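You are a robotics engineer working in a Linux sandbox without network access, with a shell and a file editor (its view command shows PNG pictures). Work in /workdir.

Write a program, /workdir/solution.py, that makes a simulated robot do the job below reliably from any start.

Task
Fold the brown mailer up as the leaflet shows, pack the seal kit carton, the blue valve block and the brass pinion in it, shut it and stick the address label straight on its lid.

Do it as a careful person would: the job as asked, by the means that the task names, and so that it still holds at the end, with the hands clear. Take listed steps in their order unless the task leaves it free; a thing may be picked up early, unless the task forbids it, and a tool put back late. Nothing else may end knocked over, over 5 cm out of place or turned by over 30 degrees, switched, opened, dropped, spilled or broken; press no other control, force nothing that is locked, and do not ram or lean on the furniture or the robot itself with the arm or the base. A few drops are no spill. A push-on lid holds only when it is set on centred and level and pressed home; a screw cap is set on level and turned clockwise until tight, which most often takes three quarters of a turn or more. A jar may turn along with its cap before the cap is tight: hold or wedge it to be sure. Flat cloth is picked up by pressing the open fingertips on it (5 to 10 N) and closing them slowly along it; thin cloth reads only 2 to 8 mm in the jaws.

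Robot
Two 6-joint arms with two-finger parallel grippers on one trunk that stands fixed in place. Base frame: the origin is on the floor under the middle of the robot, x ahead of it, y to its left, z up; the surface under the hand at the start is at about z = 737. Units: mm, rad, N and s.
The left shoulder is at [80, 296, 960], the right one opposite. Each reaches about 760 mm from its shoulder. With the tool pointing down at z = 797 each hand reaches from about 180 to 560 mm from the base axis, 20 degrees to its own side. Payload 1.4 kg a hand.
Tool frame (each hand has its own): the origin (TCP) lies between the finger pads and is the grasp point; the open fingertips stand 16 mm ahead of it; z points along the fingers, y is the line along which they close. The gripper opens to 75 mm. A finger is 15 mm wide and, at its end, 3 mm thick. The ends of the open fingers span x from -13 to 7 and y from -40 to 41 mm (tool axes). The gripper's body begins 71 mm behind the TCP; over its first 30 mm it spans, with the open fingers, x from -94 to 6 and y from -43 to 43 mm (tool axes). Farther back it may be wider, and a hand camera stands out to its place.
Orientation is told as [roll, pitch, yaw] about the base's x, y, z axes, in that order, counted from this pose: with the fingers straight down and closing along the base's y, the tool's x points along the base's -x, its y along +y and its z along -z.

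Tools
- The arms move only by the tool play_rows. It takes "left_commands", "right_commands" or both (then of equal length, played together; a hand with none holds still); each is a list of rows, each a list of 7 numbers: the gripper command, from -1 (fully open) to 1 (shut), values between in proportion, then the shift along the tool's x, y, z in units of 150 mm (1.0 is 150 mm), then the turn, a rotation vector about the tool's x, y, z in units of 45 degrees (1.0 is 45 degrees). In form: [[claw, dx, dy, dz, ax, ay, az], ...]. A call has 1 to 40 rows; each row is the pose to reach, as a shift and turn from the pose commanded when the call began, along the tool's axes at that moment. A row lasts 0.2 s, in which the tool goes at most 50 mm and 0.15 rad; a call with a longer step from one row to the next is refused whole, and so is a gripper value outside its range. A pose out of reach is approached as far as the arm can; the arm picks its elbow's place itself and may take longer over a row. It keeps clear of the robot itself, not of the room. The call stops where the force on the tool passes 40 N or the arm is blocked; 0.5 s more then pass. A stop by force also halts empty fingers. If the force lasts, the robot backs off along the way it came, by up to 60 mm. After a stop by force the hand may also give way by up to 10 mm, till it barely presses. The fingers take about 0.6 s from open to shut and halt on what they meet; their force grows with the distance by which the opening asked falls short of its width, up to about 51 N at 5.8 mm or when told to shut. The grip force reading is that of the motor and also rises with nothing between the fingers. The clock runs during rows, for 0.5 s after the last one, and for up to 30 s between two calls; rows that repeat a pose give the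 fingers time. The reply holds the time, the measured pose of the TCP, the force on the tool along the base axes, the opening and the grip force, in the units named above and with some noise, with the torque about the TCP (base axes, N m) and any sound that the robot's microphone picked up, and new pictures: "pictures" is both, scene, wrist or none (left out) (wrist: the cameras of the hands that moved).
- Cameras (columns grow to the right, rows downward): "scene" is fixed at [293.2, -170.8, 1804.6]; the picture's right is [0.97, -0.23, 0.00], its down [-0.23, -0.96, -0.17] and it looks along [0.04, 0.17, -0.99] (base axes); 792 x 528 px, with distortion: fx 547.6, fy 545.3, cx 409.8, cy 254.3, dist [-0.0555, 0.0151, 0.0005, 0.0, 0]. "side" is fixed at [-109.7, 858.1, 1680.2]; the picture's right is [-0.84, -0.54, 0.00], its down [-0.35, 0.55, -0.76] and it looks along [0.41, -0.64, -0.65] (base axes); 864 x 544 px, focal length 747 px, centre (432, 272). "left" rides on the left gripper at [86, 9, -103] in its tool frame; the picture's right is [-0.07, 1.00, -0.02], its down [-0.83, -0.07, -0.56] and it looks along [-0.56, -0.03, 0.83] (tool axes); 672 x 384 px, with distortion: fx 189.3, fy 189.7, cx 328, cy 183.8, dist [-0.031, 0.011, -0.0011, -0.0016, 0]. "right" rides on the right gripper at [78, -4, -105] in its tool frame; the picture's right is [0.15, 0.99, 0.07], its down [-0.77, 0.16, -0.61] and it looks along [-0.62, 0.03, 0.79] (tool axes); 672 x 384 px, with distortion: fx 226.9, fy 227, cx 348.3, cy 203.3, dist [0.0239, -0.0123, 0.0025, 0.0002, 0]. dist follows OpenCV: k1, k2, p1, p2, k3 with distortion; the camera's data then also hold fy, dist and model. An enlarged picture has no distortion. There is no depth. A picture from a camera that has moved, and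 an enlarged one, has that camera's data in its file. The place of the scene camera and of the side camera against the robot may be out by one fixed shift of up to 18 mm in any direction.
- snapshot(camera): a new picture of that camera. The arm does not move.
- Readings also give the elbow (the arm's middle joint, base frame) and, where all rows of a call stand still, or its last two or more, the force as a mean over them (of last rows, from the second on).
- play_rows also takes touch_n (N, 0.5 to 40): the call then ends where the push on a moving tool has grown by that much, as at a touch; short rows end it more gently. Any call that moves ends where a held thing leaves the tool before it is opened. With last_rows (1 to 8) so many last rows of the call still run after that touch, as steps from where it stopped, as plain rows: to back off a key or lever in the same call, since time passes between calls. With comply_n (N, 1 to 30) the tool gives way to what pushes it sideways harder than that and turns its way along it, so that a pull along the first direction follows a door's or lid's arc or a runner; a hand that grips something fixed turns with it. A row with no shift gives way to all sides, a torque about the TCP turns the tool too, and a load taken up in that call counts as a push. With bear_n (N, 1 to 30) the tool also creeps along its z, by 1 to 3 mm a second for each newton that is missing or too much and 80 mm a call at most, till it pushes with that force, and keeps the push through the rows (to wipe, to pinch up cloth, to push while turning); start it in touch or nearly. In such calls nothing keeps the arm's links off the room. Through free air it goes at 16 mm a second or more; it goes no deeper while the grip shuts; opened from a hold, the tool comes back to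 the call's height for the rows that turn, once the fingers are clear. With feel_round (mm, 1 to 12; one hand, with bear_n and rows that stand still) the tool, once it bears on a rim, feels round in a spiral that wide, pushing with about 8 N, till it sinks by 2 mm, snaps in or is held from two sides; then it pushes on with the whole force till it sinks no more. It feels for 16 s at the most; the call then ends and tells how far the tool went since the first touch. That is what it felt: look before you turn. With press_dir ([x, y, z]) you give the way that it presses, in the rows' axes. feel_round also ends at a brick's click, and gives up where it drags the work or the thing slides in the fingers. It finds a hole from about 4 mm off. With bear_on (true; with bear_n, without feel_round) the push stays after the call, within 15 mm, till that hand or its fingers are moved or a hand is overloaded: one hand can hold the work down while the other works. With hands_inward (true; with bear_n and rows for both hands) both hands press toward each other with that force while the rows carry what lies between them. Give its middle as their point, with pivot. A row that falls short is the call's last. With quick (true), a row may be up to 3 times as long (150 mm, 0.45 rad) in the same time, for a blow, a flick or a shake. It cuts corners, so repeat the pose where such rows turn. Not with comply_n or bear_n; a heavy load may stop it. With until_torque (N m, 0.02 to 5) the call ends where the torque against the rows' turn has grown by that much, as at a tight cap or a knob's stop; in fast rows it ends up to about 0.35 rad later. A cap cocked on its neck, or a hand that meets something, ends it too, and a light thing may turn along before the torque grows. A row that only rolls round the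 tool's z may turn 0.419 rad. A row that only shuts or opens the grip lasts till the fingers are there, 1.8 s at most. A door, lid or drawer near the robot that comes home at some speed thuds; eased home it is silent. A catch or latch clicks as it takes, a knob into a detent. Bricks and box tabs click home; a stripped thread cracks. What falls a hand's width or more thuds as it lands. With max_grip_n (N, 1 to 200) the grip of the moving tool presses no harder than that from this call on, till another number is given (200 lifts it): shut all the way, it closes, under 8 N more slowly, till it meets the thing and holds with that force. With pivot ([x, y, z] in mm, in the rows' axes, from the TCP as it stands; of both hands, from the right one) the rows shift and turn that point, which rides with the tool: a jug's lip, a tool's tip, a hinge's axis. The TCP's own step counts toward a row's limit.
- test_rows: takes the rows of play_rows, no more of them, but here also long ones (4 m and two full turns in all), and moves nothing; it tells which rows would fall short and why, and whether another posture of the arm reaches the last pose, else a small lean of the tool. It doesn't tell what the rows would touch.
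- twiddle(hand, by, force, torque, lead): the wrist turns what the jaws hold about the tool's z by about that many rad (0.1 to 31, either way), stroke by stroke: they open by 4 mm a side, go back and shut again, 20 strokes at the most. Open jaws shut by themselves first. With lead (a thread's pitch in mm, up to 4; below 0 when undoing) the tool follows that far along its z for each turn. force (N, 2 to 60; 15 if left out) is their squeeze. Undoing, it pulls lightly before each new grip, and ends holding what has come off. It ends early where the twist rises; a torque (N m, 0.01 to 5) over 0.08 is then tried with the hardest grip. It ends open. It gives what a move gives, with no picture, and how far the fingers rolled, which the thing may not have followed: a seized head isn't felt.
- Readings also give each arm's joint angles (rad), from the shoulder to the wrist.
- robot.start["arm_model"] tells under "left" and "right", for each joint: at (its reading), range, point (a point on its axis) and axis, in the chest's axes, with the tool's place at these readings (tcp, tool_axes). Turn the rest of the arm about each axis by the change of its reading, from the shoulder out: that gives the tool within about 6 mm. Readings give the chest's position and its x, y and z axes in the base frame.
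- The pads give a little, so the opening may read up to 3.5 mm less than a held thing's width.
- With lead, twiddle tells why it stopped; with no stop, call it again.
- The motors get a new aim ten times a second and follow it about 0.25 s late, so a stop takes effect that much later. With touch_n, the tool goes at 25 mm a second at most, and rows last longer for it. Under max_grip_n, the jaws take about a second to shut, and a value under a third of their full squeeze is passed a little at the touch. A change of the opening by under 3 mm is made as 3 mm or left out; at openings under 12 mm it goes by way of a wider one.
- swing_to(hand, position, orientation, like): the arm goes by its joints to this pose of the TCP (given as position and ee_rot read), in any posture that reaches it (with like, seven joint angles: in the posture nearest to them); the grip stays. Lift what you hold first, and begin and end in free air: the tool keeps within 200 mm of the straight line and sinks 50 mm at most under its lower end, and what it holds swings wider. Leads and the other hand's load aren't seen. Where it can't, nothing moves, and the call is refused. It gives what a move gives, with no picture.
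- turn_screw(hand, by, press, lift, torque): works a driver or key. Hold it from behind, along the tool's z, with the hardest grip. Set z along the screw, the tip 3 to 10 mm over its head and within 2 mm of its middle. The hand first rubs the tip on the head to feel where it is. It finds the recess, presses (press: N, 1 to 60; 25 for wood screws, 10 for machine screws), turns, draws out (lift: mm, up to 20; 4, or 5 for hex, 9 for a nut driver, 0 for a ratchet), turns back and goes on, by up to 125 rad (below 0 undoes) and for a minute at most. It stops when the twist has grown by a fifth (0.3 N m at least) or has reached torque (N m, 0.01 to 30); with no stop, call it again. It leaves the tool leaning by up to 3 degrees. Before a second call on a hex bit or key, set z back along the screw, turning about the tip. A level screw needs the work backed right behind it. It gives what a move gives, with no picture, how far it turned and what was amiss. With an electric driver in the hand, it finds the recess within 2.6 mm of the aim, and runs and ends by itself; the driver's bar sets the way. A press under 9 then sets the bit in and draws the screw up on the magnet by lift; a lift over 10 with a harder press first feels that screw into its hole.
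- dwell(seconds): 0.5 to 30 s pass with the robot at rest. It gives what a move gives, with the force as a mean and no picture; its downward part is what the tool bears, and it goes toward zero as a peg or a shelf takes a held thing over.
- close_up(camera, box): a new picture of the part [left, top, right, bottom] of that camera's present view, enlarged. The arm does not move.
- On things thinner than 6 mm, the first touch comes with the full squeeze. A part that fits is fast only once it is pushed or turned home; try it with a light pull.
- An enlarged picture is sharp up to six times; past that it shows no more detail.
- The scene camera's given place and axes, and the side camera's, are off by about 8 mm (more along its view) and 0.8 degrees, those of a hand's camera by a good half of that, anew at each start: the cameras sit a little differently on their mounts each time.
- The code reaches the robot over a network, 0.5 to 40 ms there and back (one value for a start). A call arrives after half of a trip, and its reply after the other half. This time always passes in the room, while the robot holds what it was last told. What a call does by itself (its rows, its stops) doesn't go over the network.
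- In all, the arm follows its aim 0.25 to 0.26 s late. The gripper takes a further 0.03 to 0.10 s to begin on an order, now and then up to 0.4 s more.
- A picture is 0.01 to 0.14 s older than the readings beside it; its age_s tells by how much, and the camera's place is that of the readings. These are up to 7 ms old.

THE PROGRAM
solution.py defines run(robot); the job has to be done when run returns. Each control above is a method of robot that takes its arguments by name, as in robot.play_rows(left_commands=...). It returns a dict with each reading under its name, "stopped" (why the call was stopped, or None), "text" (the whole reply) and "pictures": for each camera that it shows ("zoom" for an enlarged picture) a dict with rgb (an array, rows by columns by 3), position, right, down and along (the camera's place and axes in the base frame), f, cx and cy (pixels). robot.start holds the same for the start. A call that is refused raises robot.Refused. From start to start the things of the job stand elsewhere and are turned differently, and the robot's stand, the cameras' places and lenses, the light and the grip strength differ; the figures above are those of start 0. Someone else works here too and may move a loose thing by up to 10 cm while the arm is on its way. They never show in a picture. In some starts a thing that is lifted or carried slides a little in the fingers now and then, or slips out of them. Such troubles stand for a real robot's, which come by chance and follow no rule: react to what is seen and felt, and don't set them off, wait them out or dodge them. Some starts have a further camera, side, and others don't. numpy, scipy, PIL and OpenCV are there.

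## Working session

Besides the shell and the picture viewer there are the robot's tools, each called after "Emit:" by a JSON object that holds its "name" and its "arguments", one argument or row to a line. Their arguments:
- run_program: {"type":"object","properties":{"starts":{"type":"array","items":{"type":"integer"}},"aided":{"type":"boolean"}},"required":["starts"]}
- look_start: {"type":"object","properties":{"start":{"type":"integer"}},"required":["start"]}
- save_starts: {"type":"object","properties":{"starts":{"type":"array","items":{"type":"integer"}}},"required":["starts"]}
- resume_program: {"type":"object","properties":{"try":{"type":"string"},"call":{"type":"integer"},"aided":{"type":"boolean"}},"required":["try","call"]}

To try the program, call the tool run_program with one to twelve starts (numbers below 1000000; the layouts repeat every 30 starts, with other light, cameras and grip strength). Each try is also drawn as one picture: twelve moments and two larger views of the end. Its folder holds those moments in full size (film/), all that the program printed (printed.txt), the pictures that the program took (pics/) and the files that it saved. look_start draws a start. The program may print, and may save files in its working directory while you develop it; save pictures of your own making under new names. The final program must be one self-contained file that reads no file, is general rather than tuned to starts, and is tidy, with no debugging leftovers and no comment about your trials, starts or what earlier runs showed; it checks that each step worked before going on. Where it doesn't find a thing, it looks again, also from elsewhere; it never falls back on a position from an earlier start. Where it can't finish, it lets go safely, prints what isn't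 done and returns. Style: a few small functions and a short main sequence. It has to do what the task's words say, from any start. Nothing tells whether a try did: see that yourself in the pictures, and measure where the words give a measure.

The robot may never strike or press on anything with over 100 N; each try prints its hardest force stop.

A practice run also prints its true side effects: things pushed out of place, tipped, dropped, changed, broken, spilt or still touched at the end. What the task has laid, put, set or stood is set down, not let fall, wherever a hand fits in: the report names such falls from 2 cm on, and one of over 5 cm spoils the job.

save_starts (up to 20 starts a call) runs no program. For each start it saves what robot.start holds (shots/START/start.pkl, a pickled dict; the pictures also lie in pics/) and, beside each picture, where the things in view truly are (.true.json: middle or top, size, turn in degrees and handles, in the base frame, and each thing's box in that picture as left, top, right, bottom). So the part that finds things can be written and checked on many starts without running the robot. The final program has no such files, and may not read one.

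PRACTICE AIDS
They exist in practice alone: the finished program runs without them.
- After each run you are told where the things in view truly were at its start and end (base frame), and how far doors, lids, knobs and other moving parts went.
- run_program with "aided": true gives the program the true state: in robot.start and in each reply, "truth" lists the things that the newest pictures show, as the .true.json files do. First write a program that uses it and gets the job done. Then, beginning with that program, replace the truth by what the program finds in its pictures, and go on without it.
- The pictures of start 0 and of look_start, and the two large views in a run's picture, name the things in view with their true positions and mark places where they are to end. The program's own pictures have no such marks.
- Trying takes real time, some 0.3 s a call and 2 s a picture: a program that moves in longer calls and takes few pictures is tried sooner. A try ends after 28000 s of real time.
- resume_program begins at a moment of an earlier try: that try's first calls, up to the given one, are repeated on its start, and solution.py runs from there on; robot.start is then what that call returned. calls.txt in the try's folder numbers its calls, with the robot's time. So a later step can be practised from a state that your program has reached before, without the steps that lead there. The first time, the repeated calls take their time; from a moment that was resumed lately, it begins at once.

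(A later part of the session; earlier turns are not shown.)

View /workdir/runs/115_start306/film.png

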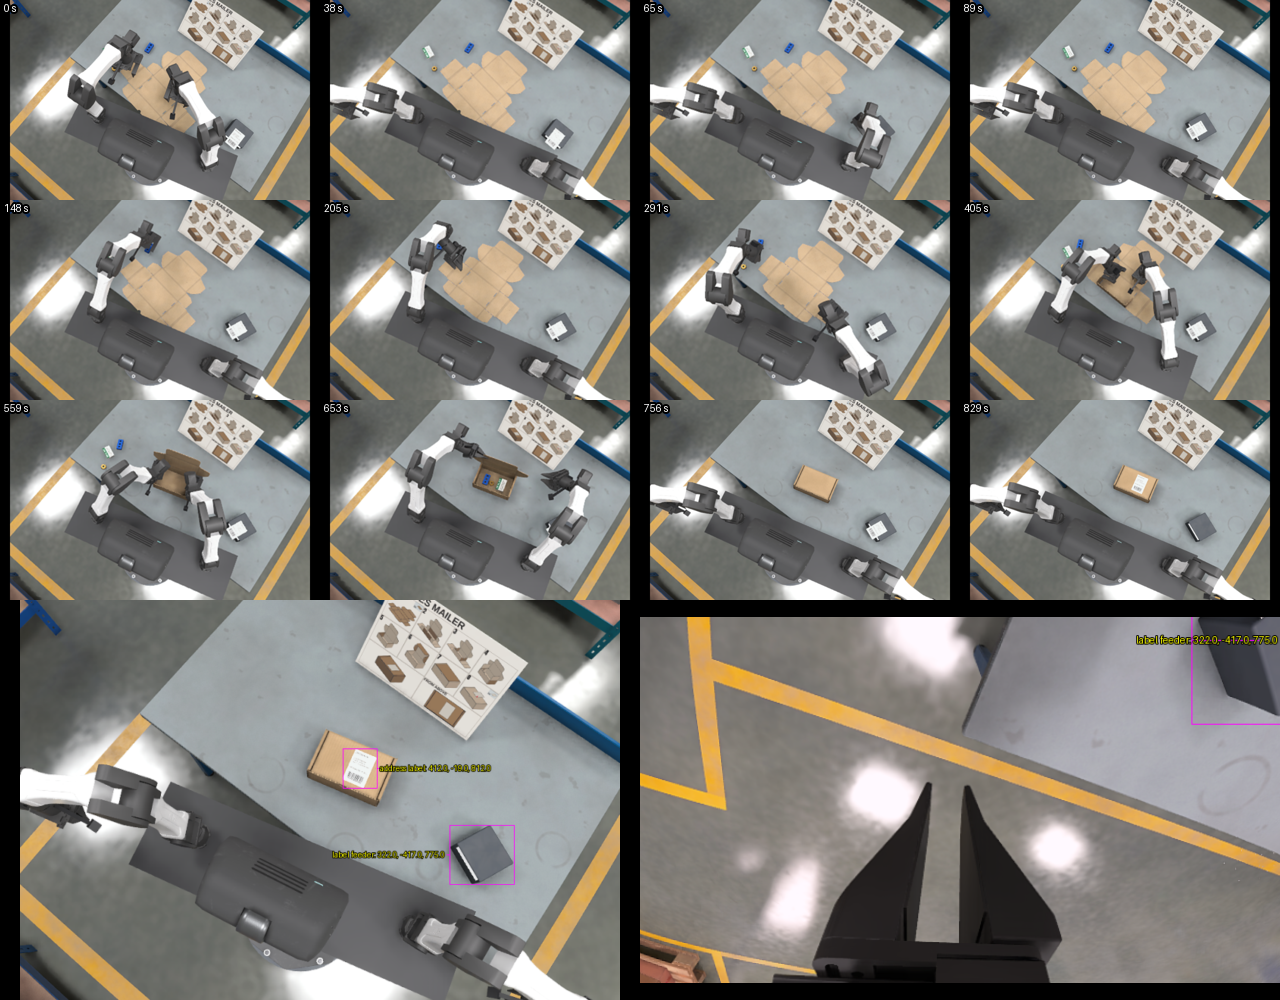

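```bash
cd /workdir && grep -n "nudge_feeder" -B12 -A8 src/find.py src/vision.py | cut -c1-200; for d in runs/085_start6 runs/085_start66 runs/087_start96 runs/095_start216; do echo "## $d"; grep -E "nudge|label [0-9]|^grip|feeder" $d/log.txt | cut -c1-170 | head -24; done; sed -n 36,90p runs/115_start306/calls.txt | tr '\n' ';'
```

```text
src/find.py-83-    fit_label(bench.overview(label.pose[:3], 160), label)
src/find.py-84-    spotted(bench, 'label', 1, label.pose[:3], label.pose[3], 0)  #DEV
src/find.py-85-    bench.blocks = [*BODY, (label.pose[:3] + 23 * toward(X, Y, label.pose[3]) - 75 * Z, label.pose[3], (71, 60, 75))]
src/find.py-86-
src/find.py-87-
src/find.py-88-def survey(bench):
src/find.py-89-    place, heading = seek(bench, "mailer")
src/find.py-90-    bench.box = Mailer(*place, heading)
src/find.py-91-    calibrate(bench, Mailer(380, 0, 820, 0))
src/find.py-92-    find_label(bench)
src/find.py-93-    for _ in range(2):
src/find.py-94-        if label_grip(bench, (-1, 1))[1] < 5:
src/find.py:95:            nudge_feeder(bench)
src/find.py-96-    bench.label.camera_side = label_grip(bench, (-1, 1))[0][1]
src/find.py-97-    bench.parts = {name: seek(bench, name) for name in PARTS}
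src/find.py-98-    map_table(bench)
src/find.py-99-
src/find.py-100-
src/find.py-101-# ---------------------------------------------------------------- making room
src/find.py-102-
src/find.py-103-NEAREST = 290  # how near to the robot the hands can still work on the mailer
## runs/085_start6
  label 0.74 n1 [ 248. -405.] -12 err [3.6 4.9] 7
  label 1.00 n0 [ 247. -406.] -18 err [2.4 4.2] 1
[nudge] 38 l=(-490,291,220 e 1,-2,-1 w75 F-0.0,-0.3,-0.6 N2) r=(101,-419,44 e 15,2,3 w0 F7.9,0.3,-1.7 N4) box=317,80,739,-24,0
[nudge] 39 
[nudge] 40 
[nudge] 41 r=(104,-417,46 e 11,1,1 w0 F11.0,0.4,-3.6 N13)
[nudge] 42 
[nudge] 42 r=(113,-412,48 e 2,-5,-1 w0 F12.4,0.1,-4.1 N7) label=139,-465,76,-88,0
[nudge] 43 r=(123,-405,50 e -8,-12,-3 w0 F12.3,-0.9,-2.7 N11) label=144,-459,76,-91,0
  label 0.69 n1 [ 269. -401.] -7 err [4.3 2.2] 22
  label 1.00 n0 [ 268. -400.] -28 err [2.7 3.6] 1
[nudge] 56 r=(126,-402,45 e 14,1,2 w0 F8.1,-0.9,-2.4 N13) label=148,-455,76,-94,0
[nudge] 57 
[nudge] 58 
[nudge] 58 r=(130,-401,47 e 10,0,0 w0 F10.8,-1.0,-3.2 N13) label=150,-454,76,-95,0
[nudge] 59 r=(134,-399,48 e 5,-1,-1 w0 F11.5,-1.4,-3.7 N16) label=152,-453,76,-96,0
[nudge] 60 r=(140,-396,49 e -1,-5,-2 w0 F11.7,-1.7,-2.9 N13) label=156,-451,76,-98,0
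[nudge] 60 r=(149,-390,50 e -10,-10,-3 w0 F11.6,-2.2,-1.8 N13) label=162,-447,76,-101,0
  label 0.65 n1 [ 288. -399.] -8 err [2.6 1.9] 30
  label 1.00 n0 [ 287. -396.] -38 err [2.3 4.3] 0
  label 0.65 n1 [ 288. -399.] -8 err [2.6 1.9] 30
  label 1.00 n0 [ 287. -396.] -38 err [2.3 4.4] 0
  feeder 1.3952444
grip ((60, -1), np.float64(8.031578722850327))
## runs/085_start66
  label 0.74 n1 [ 245. -404.] -17 err [1.7 3.8] 2
  label 1.00 n0 [ 246. -406.] -18 err [2.2 2.4] 1
[nudge] 39 l=(-489,290,220 e 2,-1,-1 w75 F0.1,-0.3,-1.0 N1) r=(102,-421,44 e 13,3,3 w0 F7.5,0.6,-0.6 N14) box=317,80,739,-24,0
[nudge] 39 
[nudge] 40 
[nudge] 41 r=(103,-420,45 e 12,1,2 w0 F10.8,0.4,-2.2 N14)
[nudge] 42 label=133,-469,76,-84,0
[nudge] 42 r=(110,-416,47 e 5,-3,0 w0 F12.3,-0.1,-2.6 N11) label=137,-467,76,-86,0
[nudge] 43 r=(118,-410,48 e -3,-9,-1 w0 F12.4,-0.8,-1.6 N14) label=142,-461,76,-89,0
  label 0.75 n1 [ 260. -400.] -24 err [0.1 3.8] 2
  label 1.00 n0 [ 261. -401.] -26 err [1.2 2.2] 0
[nudge] 56 r=(120,-407,45 e 13,1,2 w0 F8.0,-0.7,-2.1 N11) label=144,-459,76,-91,0
[nudge] 57 
[nudge] 57 
[nudge] 58 r=(122,-407,46 e 11,0,1 w0 F11.0,-0.9,-3.4 N11)
[nudge] 59 
[nudge] 60 r=(129,-403,47 e 4,-3,-0 w0 F12.2,-1.2,-3.0 N15) label=148,-456,76,-93,0
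[nudge] 60 r=(140,-396,49 e -7,-10,-2 w0 F12.2,-2.0,-2.3 N13) label=156,-451,76,-97,0
  label 0.73 n1 [ 279. -395.] -32 err [0.2 4.9] 3
  label 1.00 n0 [ 280. -397.] -35 err [1.7 2.4] -0
  label 0.73 n1 [ 279. -395.] -32 err [0.2 4.9] 3
  label 1.00 n0 [ 280. -397.] -34 err [1.5 2.5] 0
  feeder 1.443414
grip ((65, -1), np.float64(7.450821844245098))
## runs/087_start96
  label 0.71 n1 [ 248. -403.] -14 err [2.6 4.3] 4
  label 1.00 n0 [ 248. -405.] -18 err [2.8 2.5] 1
[nudge] 39 l=(-485,290,218 e 2,0,-0 w75 F-0.1,-0.2,-0.1 N2) r=(102,-421,45 e 14,3,2 w0 F8.1,0.3,-2.2 N10) box=317,80,739,-24,0
[nudge] 40 
[nudge] 41 
[nudge] 42 
[nudge] 42 
[nudge] 43 r=(105,-420,45 e 10,1,2 w0 F12.4,0.8,-1.4 N18)
[nudge] 44 r=(112,-416,46 e 3,-2,1 w0 F12.9,0.3,-1.4 N16) label=138,-466,76,-86,0
[nudge] 45 r=(126,-407,48 e -10,-12,-1 w0 F11.5,-0.6,1.6 N11) label=147,-460,76,-91,0
  label 0.71 n1 [ 269. -398.] -25 err [1.1 4.3] 2
  label 1.00 n0 [ 270. -400.] -28 err [1.8 2.6] -0
[nudge] 58 r=(129,-403,46 e 13,0,1 w0 F8.3,-1.3,-3.6 N15) label=151,-456,76,-93,0
[nudge] 58 
[nudge] 59 
[nudge] 60 r=(131,-401,46 e 11,-1,1 w0 F11.1,-1.6,-3.8 N14)
[nudge] 61 r=(137,-398,47 e 5,-4,-0 w0 F11.6,-2.0,-3.5 N18) label=155,-453,76,-96,0
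[nudge] 62 r=(148,-392,49 e -6,-11,-2 w0 F11.2,-2.6,-2.0 N14) label=162,-448,76,-100,0
  label 0.70 n1 [ 285. -395.] -35 err [2.1 4.7] 0
  label 1.00 n0 [ 286. -397.] -35 err [2.4 2.7] 0
  label 0.70 n1 [ 287. -392.] -35 err [3.3 5.6] 1
  label 1.00 n0 [ 287. -394.] -36 err [3.9 3.5] -1
  feeder 1.4748619
grip ((65, -1), np.float64(9.874840627281145))
## runs/095_start216
36 39.9 s swing_to;37 40.7 s play_rows;38 43.4 s play_rows;39 44.4 s play_rows;40 45.1 s play_rows;41 45.9 s play_rows;42 46.6 s play_rows;43 47.3 s play_rows;44 48.0 s play_rows;45 48.8 s play_rows;46 49.5 s play_rows;47 51.3 s play_rows;48 52.0 s play_rows;49 53.9 s swing_to;50 53.9 s snapshot;51 58.2 s close_up;52 59.8 s play_rows;53 61.8 s swing_to;54 62.5 s play_rows;55 65.3 s play_rows;56 66.3 s play_rows;57 67.0 s play_rows;58 67.8 s play_rows;59 68.6 s play_rows;60 69.3 s play_rows;61 70.1 s play_rows;62 70.8 s play_rows;63 71.5 s play_rows;64 73.3 s play_rows;65 74.0 s play_rows;66 75.9 s swing_to;67 75.9 s snapshot;68 80.2 s close_up;69 80.5 s snapshot;70 85.1 s snapshot;71 89.3 s snapshot;72 93.1 s snapshot;73 124.9 s swing_to;74 126.0 s play_rows;75 126.7 s play_rows;76 126.8 s snapshot;77 128.3 s play_rows;78 131.7 s play_rows;79 132.7 s play_rows;80 134.6 s play_rows;81 137.3 s play_rows;82 138.4 s play_rows;83 139.2 s play_rows;84 140.8 s swing_to;85 140.8 s snapshot;86 146.4 s swing_to;87 147.5 s play_rows;88 148.4 s play_rows;89 148.5 s snapshot;90 150.2 s play_rows;grep: runs/095_start216/log.txt: No such file or directory
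```

Emit:
{"name": "run_program", "arguments": {
  "starts": [301,304,307,308,310,311,313,317,318,319,320,322]
}}

```text
start 301: the program ran to its end; ended at 821 s after 511 calls; force stops 1, the hardest at 40 N; side effects: none; picture: runs/116_start301/film.png
truly, at the start (base frame, mm): brown mailer middle [401.0, -76.0, 737.0], turned -76.0 degrees; seal kit carton middle [638.0, 225.0, 744.0], turned 157.0 degrees; brown mailer inside top [405.0, -75.0, 739.0], turned -76.0 degrees; blue valve block middle [576.0, 176.0, 744.0], turned -9.0 degrees; brass pinion middle [431.0, 216.0, 744.0], turned -165.0 degrees; address label middle [404.0, -449.0, 811.0], turned -86.0 degrees; brown mailer right front ear middle [335.0, -231.0, 737.0], turned to -0.0 degrees (shut 90.0, open 0.0); brown mailer right outer wall middle [436.0, -217.0, 737.0], turned to -0.0 degrees (shut 90.0, open 0.0); brown mailer front wall middle [302.0, -100.0, 737.0], turned to 0.0 degrees (shut 90.0, open 0.0); brown mailer right wall top middle [445.0, -255.0, 737.0], turned to 0.0 degrees (shut 90.0, open 0.0); brown mailer right inner wall middle [455.0, -294.0, 737.0], turned to 0.0 degrees (shut 90.0, open 0.0); brown mailer right back ear middle [532.0, -183.0, 737.0], turned to 0.0 degrees (shut 90.0, open 0.0); brown mailer back wall middle [502.0, -51.0, 737.0], turned to -0.0 degrees (shut 90.0, open 0.0); brown mailer left front ear middle [270.0, 31.0, 737.0], turned to -0.0 degrees (shut 90.0, open 0.0); label feeder middle [439.0, -447.0, 773.0], turned -86.0 degrees; brown mailer left outer wall middle [367.0, 65.0, 737.0], turned to 0.0 degrees (shut 90.0, open 0.0)
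truly, at the end (base frame, mm): brown mailer middle [449.0, -3.0, 737.0], turned -76.0 degrees; seal kit carton middle [457.0, -46.0, 747.0], turned -167.0 degrees; brown mailer inside top [453.0, -2.0, 739.0], turned -76.0 degrees; blue valve block middle [435.0, 44.0, 747.0], turned 13.0 degrees; brass pinion middle [445.0, 3.0, 747.0], turned 153.0 degrees; address label middle [453.0, -22.0, 810.0], turned -76.0 degrees
truly, parts that move: brown mailer right front ear turns from 90 (shut) to 0 (open) degrees: -0 at the start, -33.8 to 158.8 on the way, 89.6 at the end; brown mailer right outer wall turns from 90 (shut) to 0 (open) degrees: -0 at the start, -6.3 to 90.3 on the way, 89.7 at the end; brown mailer front wall turns from 90 (shut) to 0 (open) degrees: 0 at the start, 0 to 148.4 on the way, 89.3 at the end; brown mailer right wall top turns from 90 (shut) to 0 (open) degrees: 0 at the start, -1.5 to 99.5 on the way, 81.5 at the end; brown mailer right inner wall turns from 90 (shut) to 0 (open) degrees: 0 at the start, -0.9 to 102.3 on the way, 97.9 at the end; brown mailer right back ear turns from 90 (shut) to 0 (open) degrees: 0 at the start, 0 to 156.4 on the way, 89.6 at the end; brown mailer back wall turns from 90 (shut) to 0 (open) degrees: -0 at the start, -0 to 91.1 on the way, 91 at the end; brown mailer left front ear turns from 90 (shut) to 0 (open) degrees: -0 at the start, -33.5 to 157.7 on the way, 89.6 at the end

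start 304: the program ran to its end; ended at 805 s after 499 calls; force stops 0; side effects: none; picture: runs/116_start304/film.png
truly, at the start (base frame, mm): brown mailer middle [427.0, -112.0, 750.0], turned -112.0 degrees; seal kit carton middle [512.0, 262.0, 757.0], turned 62.0 degrees; brown mailer inside top [430.0, -114.0, 751.0], turned -112.0 degrees; blue valve block middle [604.0, 243.0, 756.0], turned -136.0 degrees; brass pinion middle [399.0, 267.0, 757.0], turned 166.0 degrees; address label middle [542.0, -454.0, 823.0], turned -140.0 degrees; brown mailer right front ear middle [281.0, -198.0, 750.0], turned to -0.0 degrees (shut 90.0, open 0.0); brown mailer front wall middle [332.0, -73.0, 750.0], turned to 0.0 degrees (shut 90.0, open 0.0); brown mailer right outer wall middle [371.0, -246.0, 750.0], turned to -0.0 degrees (shut 90.0, open 0.0); brown mailer right wall top middle [356.0, -283.0, 750.0], turned to 0.0 degrees (shut 90.0, open 0.0); brown mailer right inner wall middle [341.0, -320.0, 750.0], turned to 0.0 degrees (shut 90.0, open 0.0); brown mailer left front ear middle [384.0, 51.0, 750.0], turned to -0.0 degrees (shut 90.0, open 0.0); brown mailer right back ear middle [469.0, -276.0, 750.0], turned to 0.0 degrees (shut 90.0, open 0.0); brown mailer back wall middle [522.0, -152.0, 750.0], turned to -0.0 degrees (shut 90.0, open 0.0); brown mailer left outer wall middle [482.0, 22.0, 750.0], turned to 0.0 degrees (shut 90.0, open 0.0); brown mailer left wall top middle [497.0, 58.0, 750.0], turned to 0.0 degrees (shut 90.0, open 0.0)
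truly, at the end (base frame, mm): brown mailer middle [381.0, 5.0, 750.0], turned -90.0 degrees; seal kit carton middle [382.0, -38.0, 760.0], turned 1.0 degrees; brown mailer inside top [385.0, 5.0, 751.0], turned -90.0 degrees; blue valve block middle [385.0, 57.0, 759.0], turned -179.0 degrees; brass pinion middle [383.0, 12.0, 760.0], turned 113.0 degrees; address label middle [382.0, -16.0, 822.0], turned -90.0 degrees
truly, parts that move: brown mailer right front ear turns from 90 (shut) to 0 (open) degrees: -0 at the start, -39 to 157.4 on the way, 89.6 at the end; brown mailer front wall turns from 90 (shut) to 0 (open) degrees: 0 at the start, 0 to 149.7 on the way, 89.3 at the end; brown mailer right outer wall turns from 90 (shut) to 0 (open) degrees: -0 at the start, -6.7 to 90.3 on the way, 89.7 at the end; brown mailer right wall top turns from 90 (shut) to 0 (open) degrees: 0 at the start, -1.3 to 99.8 on the way, 84 at the end; brown mailer right inner wall turns from 90 (shut) to 0 (open) degrees: 0 at the start, -0.8 to 108.4 on the way, 95.4 at the end; brown mailer left front ear turns from 90 (shut) to 0 (open) degrees: -0 at the start, -39.2 to 158.4 on the way, 89.6 at the end; brown mailer right back ear turns from 90 (shut) to 0 (open) degrees: 0 at the start, 0 to 156.7 on the way, 89.6 at the end; brown mailer back wall turns from 90 (shut) to 0 (open) degrees: -0 at the start, -0.1 to 91.1 on the way, 91 at the end

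start 307: the program ran to its end; ended at 806 s after 494 calls; force stops 0; side effects: none; picture: runs/116_start307/film.png
truly, at the start (base frame, mm): brown mailer middle [370.0, -35.0, 734.0], turned -100.0 degrees; seal kit carton middle [682.0, 190.0, 741.0], turned -86.0 degrees; brown mailer inside top [374.0, -36.0, 736.0], turned -100.0 degrees; blue valve block middle [361.0, 331.0, 740.0], turned 4.0 degrees; brass pinion middle [291.0, 307.0, 741.0], turned 102.0 degrees; address label middle [365.0, -475.0, 808.0], turned -114.0 degrees; brown mailer right outer wall middle [345.0, -178.0, 734.0], turned to -0.0 degrees (shut 90.0, open 0.0); brown mailer right front ear middle [246.0, -151.0, 734.0], turned to -0.0 degrees (shut 90.0, open 0.0); brown mailer front wall middle [269.0, -17.0, 734.0], turned to 0.0 degrees (shut 90.0, open 0.0); brown mailer right wall top middle [338.0, -217.0, 734.0], turned to 0.0 degrees (shut 90.0, open 0.0); brown mailer right back ear middle [447.0, -186.0, 734.0], turned to 0.0 degrees (shut 90.0, open 0.0); brown mailer left inner wall middle [408.0, 186.0, 734.0], turned to 0.0 degrees (shut 90.0, open 0.0); brown mailer right inner wall middle [331.0, -256.0, 734.0], turned to 0.0 degrees (shut 90.0, open 0.0); brown mailer back wall middle [471.0, -53.0, 734.0], turned to -0.0 degrees (shut 90.0, open 0.0); brown mailer left wall top middle [402.0, 147.0, 734.0], turned to 0.0 degrees (shut 90.0, open 0.0); brown mailer left front ear middle [293.0, 115.0, 734.0], turned to -0.0 degrees (shut 90.0, open 0.0)
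truly, at the end (base frame, mm): brown mailer middle [422.0, -26.0, 734.0], turned -97.0 degrees; seal kit carton middle [414.0, -69.0, 744.0], turned -7.0 degrees; brown mailer inside top [426.0, -26.0, 736.0], turned -97.0 degrees; blue valve block middle [429.0, 27.0, 743.0], turned -8.0 degrees; brass pinion middle [413.0, -5.0, 744.0], turned 12.0 degrees; address label middle [418.0, -47.0, 807.0], turned -97.0 degrees; label feeder middle [397.0, -489.0, 770.0], turned -114.0 degrees
truly, parts that move: brown mailer right outer wall turns from 90 (shut) to 0 (open) degrees: -0 at the start, -6.2 to 90.3 on the way, 89.7 at the end; brown mailer right front ear turns from 90 (shut) to 0 (open) degrees: -0 at the start, -33.5 to 158.8 on the way, 89.6 at the end; brown mailer front wall turns from 90 (shut) to 0 (open) degrees: 0 at the start, 0 to 148.6 on the way, 89.3 at the end; brown mailer right wall top turns from 90 (shut) to 0 (open) degrees: 0 at the start, -1.2 to 99.6 on the way, 81.8 at the end; brown mailer right back ear turns from 90 (shut) to 0 (open) degrees: 0 at the start, 0 to 157.3 on the way, 89.6 at the end; brown mailer left inner wall turns from 90 (shut) to 0 (open) degrees: 0 at the start, -0.9 to 102.2 on the way, 99.1 at the end; brown mailer right inner wall turns from 90 (shut) to 0 (open) degrees: 0 at the start, -0.8 to 108.6 on the way, 97.6 at the end; brown mailer back wall turns from 90 (shut) to 0 (open) degrees: -0 at the start, -0 to 91.1 on the way, 90.6 at the end

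start 308: the program ran to its end; ended at 772 s after 462 calls; force stops 0; side effects: none; picture: runs/116_start308/film.png
truly, at the start (base frame, mm): brown mailer middle [347.0, 216.0, 741.0], turned -86.0 degrees; seal kit carton middle [601.0, 447.0, 747.0], turned 86.0 degrees; brown mailer inside top [351.0, 216.0, 742.0], turned -86.0 degrees; blue valve block middle [457.0, 568.0, 747.0], turned -110.0 degrees; brass pinion middle [258.0, 573.0, 747.0], turned 55.0 degrees; address label middle [633.0, -50.0, 814.0], turned -107.0 degrees; brown mailer right front ear middle [255.0, 73.0, 741.0], turned to -0.0 degrees (shut 90.0, open 0.0); brown mailer right wall top middle [360.0, 31.0, 741.0], turned to 0.0 degrees (shut 90.0, open 0.0); brown mailer right outer wall middle [357.0, 71.0, 741.0], turned to -0.0 degrees (shut 90.0, open 0.0); brown mailer right inner wall middle [363.0, -8.0, 741.0], turned to 0.0 degrees (shut 90.0, open 0.0); brown mailer left outer wall middle [336.0, 360.0, 741.0], turned to 0.0 degrees (shut 90.0, open 0.0); brown mailer left wall top middle [333.0, 400.0, 741.0], turned to 0.0 degrees (shut 90.0, open 0.0); brown mailer left inner wall middle [330.0, 439.0, 741.0], turned to 0.0 degrees (shut 90.0, open 0.0); brown mailer left front ear middle [235.0, 343.0, 741.0], turned to -0.0 degrees (shut 90.0, open 0.0); brown mailer left back ear middle [438.0, 358.0, 741.0], turned to 0.0 degrees (shut 90.0, open 0.0); brown mailer front wall middle [244.0, 208.0, 741.0], turned to 0.0 degrees (shut 90.0, open 0.0)
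truly, at the end (base frame, mm): brown mailer middle [402.0, 17.0, 741.0], turned -86.0 degrees; seal kit carton middle [407.0, -27.0, 750.0], turned 2.0 degrees; brown mailer inside top [406.0, 17.0, 742.0], turned -86.0 degrees; blue valve block middle [400.0, 64.0, 750.0], turned -177.0 degrees; brass pinion middle [396.0, 23.0, 750.0], turned 1.0 degrees; address label middle [406.0, -3.0, 813.0], turned -86.0 degrees
truly, parts that move: brown mailer right front ear turns from 90 (shut) to 0 (open) degrees: -0 at the start, -24.8 to 156.9 on the way, 89.6 at the end; brown mailer right wall top turns from 90 (shut) to 0 (open) degrees: 0 at the start, -1.4 to 99.7 on the way, 87 at the end; brown mailer right outer wall turns from 90 (shut) to 0 (open) degrees: -0 at the start, -6.5 to 90.3 on the way, 89.6 at the end; brown mailer right inner wall turns from 90 (shut) to 0 (open) degrees: 0 at the start, -0.8 to 111.1 on the way, 92.4 at the end; brown mailer left outer wall turns from 90 (shut) to 0 (open) degrees: 0 at the start, -6.1 to 90.3 on the way, 89.7 at the end; brown mailer left wall top turns from 90 (shut) to 0 (open) degrees: 0 at the start, -1.5 to 99 on the way, 82.4 at the end; brown mailer left inner wall turns from 90 (shut) to 0 (open) degrees: 0 at the start, -1 to 105.3 on the way, 97 at the end; brown mailer left front ear turns from 90 (shut) to 0 (open) degrees: -0 at the start, -24.1 to 156.9 on the way, 89.6 at the end

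start 310: the program ran to its end; ended at 748 s after 472 calls; force stops 0; side effects: none; picture: runs/116_start310/film.png
truly, at the start (base frame, mm): brown mailer middle [453.0, -72.0, 740.0], turned -48.0 degrees; seal kit carton middle [427.0, 340.0, 747.0], turned -157.0 degrees; brown mailer inside top [456.0, -69.0, 742.0], turned -48.0 degrees; blue valve block middle [569.0, 304.0, 747.0], turned 10.0 degrees; brass pinion middle [317.0, 202.0, 747.0], turned 152.0 degrees; address label middle [619.0, -384.0, 814.0], turned -73.0 degrees; brown mailer right front ear middle [467.0, -240.0, 740.0], turned to -0.0 degrees (shut 90.0, open 0.0); brown mailer front wall middle [377.0, -140.0, 740.0], turned to 0.0 degrees (shut 90.0, open 0.0)
truly, at the end (base frame, mm): brown mailer middle [415.0, -1.0, 740.0], turned -85.0 degrees; seal kit carton middle [421.0, -43.0, 750.0], turned -175.0 degrees; brown mailer inside top [419.0, 0.0, 742.0], turned -85.0 degrees; blue valve block middle [412.0, 46.0, 750.0], turned 5.0 degrees; brass pinion middle [415.0, 3.0, 750.0], turned 44.0 degrees; address label middle [420.0, -21.0, 813.0], turned -85.0 degrees
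truly, parts that move: brown mailer right front ear turns from 90 (shut) to 0 (open) degrees: -0 at the start, -38.2 to 161.7 on the way, 89.6 at the end; brown mailer front wall turns from 90 (shut) to 0 (open) degrees: 0 at the start, 0 to 149.2 on the way, 89.3 at the end; brown mailer left back ear turns from 90 (shut) to 0 (open) degrees: 0 at the start, 0 to 155.1 on the way, 89.6 at the end; brown mailer left lid wing turns from 90 (shut) to 0 (open) degrees: 0 at the start, 0 to 172 on the way, 103.2 at the end; brown mailer left inner wall turns from 90 (shut) to 0 (open) degrees: 0 at the start, -0.6 to 103.6 on the way, 94.7 at the end; brown mailer left wall top turns from 90 (shut) to 0 (open) degrees: 0 at the start, -1.1 to 98.2 on the way, 84.7 at the end; brown mailer left outer wall turns from 90 (shut) to 0 (open) degrees: 0 at the start, -5.2 to 90.1 on the way, 89.7 at the end; brown mailer back wall turns from 90 (shut) to 0 (open) degrees: -0 at the start, -0 to 91.1 on the way, 91 at the end

start 311: the program ran to its end; ended at 786 s after 484 calls; force stops 0; side effects: none; picture: runs/116_start311/film.png
truly, at the start (base frame, mm): brown mailer middle [410.0, 33.0, 736.0], turned -107.0 degrees; seal kit carton middle [727.0, 216.0, 743.0], turned 135.0 degrees; brown mailer inside top [414.0, 32.0, 738.0], turned -107.0 degrees; blue valve block middle [365.0, 266.0, 743.0], turned -28.0 degrees; brass pinion middle [548.0, 351.0, 743.0], turned 35.0 degrees; address label middle [557.0, -424.0, 810.0], turned -86.0 degrees; brown mailer left front ear middle [353.0, 192.0, 736.0], turned to -0.0 degrees (shut 90.0, open 0.0); brown mailer right front ear middle [273.0, -66.0, 736.0], turned to -0.0 degrees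 (shut 90.0, open 0.0); brown mailer right outer wall middle [367.0, -106.0, 736.0], turned to -0.0 degrees (shut 90.0, open 0.0); brown mailer left outer wall middle [453.0, 171.0, 736.0], turned to 0.0 degrees (shut 90.0, open 0.0); brown mailer right wall top middle [355.0, -144.0, 736.0], turned to 0.0 degrees (shut 90.0, open 0.0); brown mailer left wall top middle [465.0, 210.0, 736.0], turned to 0.0 degrees (shut 90.0, open 0.0); brown mailer right inner wall middle [344.0, -181.0, 736.0], turned to 0.0 degrees (shut 90.0, open 0.0); brown mailer left inner wall middle [477.0, 247.0, 736.0], turned to 0.0 degrees (shut 90.0, open 0.0); brown mailer front wall middle [312.0, 63.0, 736.0], turned to 0.0 degrees (shut 90.0, open 0.0); brown mailer right back ear middle [467.0, -126.0, 736.0], turned to 0.0 degrees (shut 90.0, open 0.0)
truly, at the end (base frame, mm): brown mailer middle [436.0, 0.0, 736.0], turned -87.0 degrees; seal kit carton middle [437.0, -45.0, 746.0], turned -177.0 degrees; blue valve block middle [433.0, 49.0, 746.0], turned 3.0 degrees; brass pinion middle [429.0, 8.0, 746.0], turned 27.0 degrees; address label middle [439.0, -22.0, 809.0], turned -87.0 degrees
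truly, parts that move: brown mailer left front ear turns from 90 (shut) to 0 (open) degrees: -0 at the start, -36 to 159.4 on the way, 89.6 at the end; brown mailer right front ear turns from 90 (shut) to 0 (open) degrees: -0 at the start, -35.7 to 159.5 on the way, 89.6 at the end; brown mailer right outer wall turns from 90 (shut) to 0 (open) degrees: -0 at the start, -8 to 90.3 on the way, 89.7 at the end; brown mailer left outer wall turns from 90 (shut) to 0 (open) degrees: 0 at the start, -4.9 to 90.2 on the way, 89.7 at the end; brown mailer right wall top turns from 90 (shut) to 0 (open) degrees: 0 at the start, -2 to 99.7 on the way, 81.3 at the end; brown mailer left wall top turns from 90 (shut) to 0 (open) degrees: 0 at the start, -1.2 to 98.3 on the way, 80.7 at the end; brown mailer right inner wall turns from 90 (shut) to 0 (open) degrees: 0 at the start, -1.4 to 104.4 on the way, 98.1 at the end; brown mailer left inner wall turns from 90 (shut) to 0 (open) degrees: 0 at the start, -0.8 to 109.6 on the way, 98.6 at the end

start 313: the program ran to its end; ended at 782 s after 478 calls; force stops 0; side effects: none; picture: runs/116_start313/film.png
truly, at the start (base frame, mm): brown mailer middle [393.0, 132.0, 734.0], turned -92.0 degrees; seal kit carton middle [435.0, 606.0, 741.0], turned 18.0 degrees; brown mailer inside top [397.0, 132.0, 736.0], turned -92.0 degrees; blue valve block middle [522.0, 374.0, 740.0], turned -59.0 degrees; brass pinion middle [489.0, 482.0, 741.0], turned 99.0 degrees; address label middle [695.0, -192.0, 808.0], turned -50.0 degrees; brown mailer right front ear middle [287.0, 0.0, 734.0], turned to -0.0 degrees (shut 90.0, open 0.0); brown mailer front wall middle [290.0, 135.0, 734.0], turned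 to 0.0 degrees (shut 90.0, open 0.0); brown mailer left inner wall middle [400.0, 356.0, 734.0], turned to 0.0 degrees (shut 90.0, open 0.0); brown mailer right outer wall middle [389.0, -13.0, 734.0], turned to -0.0 degrees (shut 90.0, open 0.0); brown mailer left wall top middle [399.0, 317.0, 734.0], turned to 0.0 degrees (shut 90.0, open 0.0); brown mailer right wall top middle [388.0, -53.0, 734.0], turned to 0.0 degrees (shut 90.0, open 0.0); brown mailer left front ear middle [296.0, 270.0, 734.0], turned to -0.0 degrees (shut 90.0, open 0.0); brown mailer right inner wall middle [386.0, -92.0, 734.0], turned to 0.0 degrees (shut 90.0, open 0.0); brown mailer left outer wall middle [398.0, 277.0, 734.0], turned to 0.0 degrees (shut 90.0, open 0.0); brown mailer right back ear middle [491.0, -6.0, 734.0], turned to 0.0 degrees (shut 90.0, open 0.0)
truly, at the end (base frame, mm): brown mailer middle [440.0, -28.0, 734.0], turned -81.0 degrees; seal kit carton middle [446.0, -71.0, 744.0], turned 10.0 degrees; brown mailer inside top [444.0, -28.0, 736.0], turned -81.0 degrees; blue valve block middle [436.0, 24.0, 743.0], turned 9.0 degrees; brass pinion middle [430.0, -14.0, 744.0], turned 80.0 degrees; address label middle [443.0, -43.0, 807.0], turned -80.0 degrees
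truly, parts that move: brown mailer right front ear turns from 90 (shut) to 0 (open) degrees: -0 at the start, -32 to 157.9 on the way, 89.6 at the end; brown mailer front wall turns from 90 (shut) to 0 (open) degrees: 0 at the start, 0 to 148.5 on the way, 89.3 at the end; brown mailer left inner wall turns from 90 (shut) to 0 (open) degrees: 0 at the start, -1.1 to 106.2 on the way, 96.7 at the end; brown mailer right outer wall turns from 90 (shut) to 0 (open) degrees: -0 at the start, -6.8 to 90.3 on the way, 89.7 at the end; brown mailer left wall top turns from 90 (shut) to 0 (open) degrees: 0 at the start, -1.6 to 98.1 on the way, 82.7 at the end; brown mailer right wall top turns from 90 (shut) to 0 (open) degrees: 0 at the start, -1.5 to 99.8 on the way, 81.4 at the end; brown mailer left front ear turns from 90 (shut) to 0 (open) degrees: -0 at the start, -32.2 to 158.3 on the way, 89.6 at the end; brown mailer right inner wall turns from 90 (shut) to 0 (open) degrees: 0 at the start, -1 to 107.7 on the way, 97.9 at the end

start 317: the program ran to its end; ended at 816 s after 503 calls; force stops 0; side effects: none; picture: runs/116_start317/film.png
truly, at the start (base frame, mm): brown mailer middle [334.0, -25.0, 746.0], turned -76.0 degrees; seal kit carton middle [594.0, 393.0, 753.0], turned -43.0 degrees; brown mailer inside top [338.0, -24.0, 747.0], turned -76.0 degrees; blue valve block middle [390.0, 244.0, 752.0], turned -166.0 degrees; brass pinion middle [470.0, 312.0, 752.0], turned 55.0 degrees; address label middle [443.0, -427.0, 819.0], turned -101.0 degrees; brown mailer right outer wall middle [370.0, -165.0, 746.0], turned to -0.0 degrees (shut 90.0, open 0.0); brown mailer front wall middle [235.0, -50.0, 746.0], turned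 to 0.0 degrees (shut 90.0, open 0.0); brown mailer right front ear middle [269.0, -181.0, 746.0], turned to -0.0 degrees (shut 90.0, open 0.0); brown mailer right wall top middle [380.0, -204.0, 746.0], turned to 0.0 degrees (shut 90.0, open 0.0); brown mailer back wall middle [434.0, 0.0, 746.0], turned to -0.0 degrees (shut 90.0, open 0.0); brown mailer right back ear middle [466.0, -131.0, 746.0], turned to 0.0 degrees (shut 90.0, open 0.0); brown mailer right inner wall middle [389.0, -242.0, 746.0], turned to 0.0 degrees (shut 90.0, open 0.0); brown mailer left outer wall middle [299.0, 116.0, 746.0], turned to 0.0 degrees (shut 90.0, open 0.0); brown mailer left front ear middle [202.0, 81.0, 746.0], turned to -0.0 degrees (shut 90.0, open 0.0); brown mailer left back ear middle [400.0, 131.0, 746.0], turned to 0.0 degrees (shut 90.0, open 0.0)
truly, at the end (base frame, mm): brown mailer middle [439.0, 10.0, 746.0], turned -85.0 degrees; seal kit carton middle [438.0, -37.0, 756.0], turned 5.0 degrees; brown mailer inside top [443.0, 10.0, 747.0], turned -85.0 degrees; brass pinion middle [432.0, 19.0, 755.0], turned -18.0 degrees; address label middle [442.0, -11.0, 818.0], turned -85.0 degrees
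truly, parts that move: brown mailer right outer wall turns from 90 (shut) to 0 (open) degrees: -0 at the start, -6.4 to 90.3 on the way, 89.7 at the end; brown mailer front wall turns from 90 (shut) to 0 (open) degrees: 0 at the start, 0 to 149.4 on the way, 89.4 at the end; brown mailer right front ear turns from 90 (shut) to 0 (open) degrees: -0 at the start, -38.2 to 159.5 on the way, 89.6 at the end; brown mailer right wall top turns from 90 (shut) to 0 (open) degrees: 0 at the start, -1.5 to 99.8 on the way, 80.5 at the end; brown mailer back wall turns from 90 (shut) to 0 (open) degrees: -0 at the start, -0 to 91.1 on the way, 90.6 at the end; brown mailer right back ear turns from 90 (shut) to 0 (open) degrees: 0 at the start, 0 to 157.1 on the way, 89.6 at the end; brown mailer right inner wall turns from 90 (shut) to 0 (open) degrees: 0 at the start, -0.8 to 104.1 on the way, 98.8 at the end; brown mailer left outer wall turns from 90 (shut) to 0 (open) degrees: 0 at the start, -5.9 to 90.1 on the way, 89.7 at the end

start 318: the program ran to its end; ended at 867 s after 539 calls; force stops 0; side effects: none; picture: runs/116_start318/film.png
truly, at the start (base frame, mm): brown mailer middle [471.0, -160.0, 739.0], turned -14.0 degrees; seal kit carton middle [484.0, 259.0, 746.0], turned 49.0 degrees; brown mailer inside top [472.0, -156.0, 741.0], turned -14.0 degrees; blue valve block middle [345.0, 196.0, 746.0], turned -17.0 degrees; brass pinion middle [588.0, 262.0, 746.0], turned -21.0 degrees; address label middle [443.0, -501.0, 813.0], turned -132.0 degrees; label feeder middle [469.0, -524.0, 775.0], turned -132.0 degrees; brown mailer left lid wing middle [399.0, 69.0, 739.0], turned to 0.0 degrees (shut 90.0, open 0.0); brown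 mailer left back ear middle [364.0, -29.0, 739.0], turned to 0.0 degrees (shut 90.0, open 0.0); brown mailer left inner wall middle [254.0, -106.0, 739.0], turned to 0.0 degrees (shut 90.0, open 0.0); brown mailer left wall top middle [292.0, -116.0, 739.0], turned to 0.0 degrees (shut 90.0, open 0.0); brown mailer left outer wall middle [331.0, -125.0, 739.0], turned to -0.0 degrees (shut 90.0, open 0.0); brown mailer lid middle [520.0, 39.0, 739.0], turned to 0.0 degrees (shut 90.0, open 0.0); brown mailer back wall middle [496.0, -59.0, 739.0], turned to -0.0 degrees (shut 90.0, open 0.0); brown mailer tuck flap middle [543.0, 134.0, 739.0], turned to -0.0 degrees (shut 90.0, open 0.0); brown mailer front wall middle [447.0, -259.0, 739.0], turned to 0.0 degrees (shut 90.0, open 0.0)
truly, at the end (base frame, mm): brown mailer middle [402.0, -9.0, 739.0], turned -86.0 degrees; seal kit carton middle [407.0, -51.0, 749.0], turned 5.0 degrees; brown mailer inside top [406.0, -8.0, 741.0], turned -86.0 degrees; blue valve block middle [400.0, 41.0, 749.0], turned 5.0 degrees; brass pinion middle [400.0, -3.0, 749.0], turned -99.0 degrees; address label middle [403.0, -31.0, 812.0], turned -86.0 degrees
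truly, parts that move: brown mailer left lid wing turns from 90 (shut) to 0 (open) degrees: 0 at the start, -1.3 to 172 on the way, 103.2 at the end; brown mailer left back ear turns from 90 (shut) to 0 (open) degrees: 0 at the start, 0 to 156.2 on the way, 89.6 at the end; brown mailer left inner wall turns from 90 (shut) to 0 (open) degrees: 0 at the start, -0.6 to 109.8 on the way, 98.2 at the end; brown mailer left wall top turns from 90 (shut) to 0 (open) degrees: 0 at the start, -1.2 to 98.3 on the way, 81.1 at the end; brown mailer left outer wall turns from 90 (shut) to 0 (open) degrees: -0 at the start, -5.2 to 90.2 on the way, 89.7 at the end; brown mailer lid turns from 90 (shut) to 0 (open) degrees: 0 at the start, -4 to 91.1 on the way, 91 at the end; brown mailer back wall turns from 90 (shut) to 0 (open) degrees: -0 at the start, -0 to 91.1 on the way, 91 at the end; brown mailer tuck flap turns from 90 (shut) to 0 (open) degrees: -0 at the start, -0.6 to 114.2 on the way, 88.6 at the end

start 319: the program ran to its end; ended at 848 s after 520 calls; force stops 0; side effects: none; picture: runs/116_start319/film.png
truly, at the start (base frame, mm): brown mailer middle [264.0, -83.0, 737.0], turned -96.0 degrees; seal kit carton middle [299.0, 236.0, 743.0], turned 71.0 degrees; brown mailer inside top [267.0, -83.0, 738.0], turned -96.0 degrees; blue valve block middle [414.0, 262.0, 743.0], turned 177.0 degrees; brass pinion middle [572.0, 254.0, 743.0], turned 87.0 degrees; address label middle [385.0, -507.0, 810.0], turned -71.0 degrees; brown mailer right back ear middle [349.0, -228.0, 737.0], turned to 0.0 degrees (shut 90.0, open 0.0); brown mailer back wall middle [366.0, -94.0, 737.0], turned to -0.0 degrees (shut 90.0, open 0.0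); brown mailer right outer wall middle [247.0, -227.0, 737.0], turned to -0.0 degrees (shut 90.0, open 0.0); brown mailer right lid wing middle [453.0, -230.0, 737.0], turned to 0.0 degrees (shut 90.0, open 0.0); brown mailer left inner wall middle [289.0, 140.0, 737.0], turned to 0.0 degrees (shut 90.0, open 0.0); brown mailer left wall top middle [284.0, 101.0, 737.0], turned to 0.0 degrees (shut 90.0, open 0.0); brown mailer right wall top middle [243.0, -266.0, 737.0], turned to 0.0 degrees (shut 90.0, open 0.0); brown mailer left outer wall middle [280.0, 61.0, 737.0], turned to 0.0 degrees (shut 90.0, open 0.0); brown mailer lid middle [467.0, -106.0, 737.0], turned to -0.0 degrees (shut 90.0, open 0.0); brown mailer left back ear middle [380.0, 40.0, 737.0], turned to 0.0 degrees (shut 90.0, open 0.0)
truly, at the end (base frame, mm): brown mailer middle [434.0, 16.0, 737.0], turned -77.0 degrees; seal kit carton middle [441.0, -27.0, 746.0], turned 12.0 degrees; brown mailer inside top [438.0, 17.0, 738.0], turned -77.0 degrees; blue valve block middle [420.0, 66.0, 746.0], turned -167.0 degrees; brass pinion middle [425.0, 27.0, 746.0], turned 37.0 degrees; address label middle [439.0, -5.0, 809.0], turned -76.0 degrees
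truly, parts that move: brown mailer right back ear turns from 90 (shut) to 0 (open) degrees: 0 at the start, 0 to 156.3 on the way, 89.6 at the end; brown mailer back wall turns from 90 (shut) to 0 (open) degrees: -0 at the start, -0 to 91.1 on the way, 91 at the end; brown mailer right outer wall turns from 90 (shut) to 0 (open) degrees: -0 at the start, -6.9 to 90.3 on the way, 89.7 at the end; brown mailer right lid wing turns from 90 (shut) to 0 (open) degrees: 0 at the start, 0 to 172 on the way, 103.1 at the end; brown mailer left inner wall turns from 90 (shut) to 0 (open) degrees: 0 at the start, -0.6 to 110 on the way, 100.1 at the end; brown mailer left wall top turns from 90 (shut) to 0 (open) degrees: 0 at the start, -1.3 to 86.1 on the way, 79.2 at the end; brown mailer right wall top turns from 90 (shut) to 0 (open) degrees: 0 at the start, -1.6 to 99.8 on the way, 83.9 at the end; brown mailer left outer wall turns from 90 (shut) to 0 (open) degrees: 0 at the start, -6.1 to 90 on the way, 89.7 at the end

start 320: the program ran to its end; ended at 669 s after 393 calls; force stops 1, the hardest at 64 N; side effects: none; picture: runs/116_start320/film.png
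truly, at the start (base frame, mm): brown mailer middle [414.0, -131.0, 738.0], turned -103.0 degrees; seal kit carton middle [449.0, 311.0, 745.0], turned 6.0 degrees; brown mailer inside top [418.0, -132.0, 740.0], turned -103.0 degrees; blue valve block middle [613.0, 108.0, 745.0], turned 14.0 degrees; brass pinion middle [464.0, 188.0, 745.0], turned -50.0 degrees; address label middle [426.0, -537.0, 812.0], turned -88.0 degrees; brown mailer right front ear middle [286.0, -240.0, 738.0], turned to -0.0 degrees (shut 90.0, open 0.0); brown mailer left front ear middle [345.0, 23.0, 738.0], turned to -0.0 degrees (shut 90.0, open 0.0); brown mailer front wall middle [314.0, -108.0, 738.0], turned to 0.0 degrees (shut 90.0, open 0.0); brown mailer right outer wall middle [383.0, -272.0, 738.0], turned to -0.0 degrees (shut 90.0, open 0.0); brown mailer left inner wall middle [463.0, 88.0, 738.0], turned to 0.0 degrees (shut 90.0, open 0.0); brown mailer left wall top middle [455.0, 50.0, 738.0], turned to 0.0 degrees (shut 90.0, open 0.0); brown mailer left outer wall middle [446.0, 11.0, 738.0], turned to 0.0 degrees (shut 90.0, open 0.0); brown mailer right wall top middle [374.0, -311.0, 738.0], turned to 0.0 degrees (shut 90.0, open 0.0); brown mailer right inner wall middle [365.0, -349.0, 738.0], turned to 0.0 degrees (shut 90.0, open 0.0); brown mailer right back ear middle [484.0, -285.0, 738.0], turned to 0.0 degrees (shut 90.0, open 0.0)
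truly, at the end (base frame, mm): brown mailer middle [415.0, -158.0, 805.0], turned -93.0 degrees; seal kit carton middle [469.0, -177.0, 748.0], turned 176.0 degrees; brown mailer inside top [417.0, -158.0, 801.0], turned -93.0 degrees; blue valve block middle [618.0, 166.0, 745.0], turned 4.0 degrees; brass pinion middle [469.0, 414.0, 745.0], turned -70.0 degrees; address label middle [426.0, -537.0, 812.0], turned -88.0 degrees
truly, parts that move: brown mailer right front ear turns from 90 (shut) to 0 (open) degrees: -0 at the start, -39.3 to 156.7 on the way, 89.6 at the end; brown mailer left front ear turns from 90 (shut) to 0 (open) degrees: -0 at the start, -39.2 to 158.4 on the way, 89.6 at the end; brown mailer front wall turns from 90 (shut) to 0 (open) degrees: 0 at the start, 0 to 149.8 on the way, 89.5 at the end; brown mailer right outer wall turns from 90 (shut) to 0 (open) degrees: -0 at the start, -7.4 to 90.3 on the way, 89.7 at the end; brown mailer left inner wall turns from 90 (shut) to 0 (open) degrees: 0 at the start, -0.6 to 109.4 on the way, 94.6 at the end; brown mailer left wall top turns from 90 (shut) to 0 (open) degrees: 0 at the start, -1.1 to 99.2 on the way, 84.8 at the end; brown mailer left outer wall turns from 90 (shut) to 0 (open) degrees: 0 at the start, -5.5 to 90 on the way, 89.6 at the end; brown mailer right wall top turns from 90 (shut) to 0 (open) degrees: 0 at the start, -1.8 to 99.7 on the way, 81.3 at the end
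Stopped: the fingers are 0 mm apart on a wall. Not done: pack the block, pack the pinion, shut the lid, stick the label on, rub the label down, check the label.

start 322: the program ran to its end; ended at 748 s after 470 calls; force stops 0; side effects: none; picture: runs/116_start322/film.png
truly, at the start (base frame, mm): brown mailer middle [347.0, -32.0, 747.0], turned -74.0 degrees; seal kit carton middle [377.0, 300.0, 754.0], turned 3.0 degrees; brown mailer inside top [351.0, -31.0, 749.0], turned -74.0 degrees; blue valve block middle [545.0, 286.0, 753.0], turned 140.0 degrees; brass pinion middle [531.0, 369.0, 754.0], turned -157.0 degrees; address label middle [533.0, -412.0, 821.0], turned -88.0 degrees; brown mailer left wall top middle [298.0, 146.0, 747.0], turned to 0.0 degrees (shut 90.0, open 0.0); brown mailer left inner wall middle [287.0, 184.0, 747.0], turned to 0.0 degrees (shut 90.0, open 0.0); brown mailer left outer wall middle [308.0, 107.0, 747.0], turned to 0.0 degrees (shut 90.0, open 0.0); brown mailer left back ear middle [409.0, 125.0, 747.0], turned to 0.0 degrees (shut 90.0, open 0.0); brown mailer left front ear middle [213.0, 71.0, 747.0], turned to -0.0 degrees (shut 90.0, open 0.0); brown mailer front wall middle [248.0, -60.0, 747.0], turned to 0.0 degrees (shut 90.0, open 0.0); brown mailer right front ear middle [285.0, -190.0, 747.0], turned to -0.0 degrees (shut 90.0, open 0.0); brown mailer right outer wall middle [386.0, -172.0, 747.0], turned to -0.0 degrees (shut 90.0, open 0.0); brown mailer back wall middle [447.0, -5.0, 747.0], turned to -0.0 degrees (shut 90.0, open 0.0); brown mailer left lid wing middle [511.0, 143.0, 747.0], turned to 0.0 degrees (shut 90.0, open 0.0)
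truly, at the end (base frame, mm): brown mailer middle [421.0, 25.0, 747.0], turned -80.0 degrees; seal kit carton middle [427.0, -18.0, 757.0], turned 10.0 degrees; brown mailer inside top [424.0, 26.0, 749.0], turned -80.0 degrees; blue valve block middle [414.0, 77.0, 756.0], turned -171.0 degrees; brass pinion middle [417.0, 35.0, 757.0], turned -167.0 degrees; address label middle [424.0, 5.0, 820.0], turned -81.0 degrees
truly, parts that move: brown mailer left wall top turns from 90 (shut) to 0 (open) degrees: 0 at the start, -1.4 to 98.2 on the way, 85.5 at the end; brown mailer left inner wall turns from 90 (shut) to 0 (open) degrees: 0 at the start, -0.9 to 105.4 on the way, 93.9 at the end; brown mailer left outer wall turns from 90 (shut) to 0 (open) degrees: 0 at the start, -5.8 to 90 on the way, 89.6 at the end; brown mailer left back ear turns from 90 (shut) to 0 (open) degrees: 0 at the start, 0 to 156.5 on the way, 89.6 at the end; brown mailer left front ear turns from 90 (shut) to 0 (open) degrees: -0 at the start, -36.5 to 157.1 on the way, 89.6 at the end; brown mailer front wall turns from 90 (shut) to 0 (open) degrees: 0 at the start, 0 to 148.9 on the way, 89.3 at the end; brown mailer right front ear turns from 90 (shut) to 0 (open) degrees: -0 at the start, -36.3 to 157.4 on the way, 89.6 at the end; brown mailer right outer wall turns from 90 (shut) to 0 (open) degrees: -0 at the start, -7.1 to 90.3 on the way, 89.7 at the end
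```

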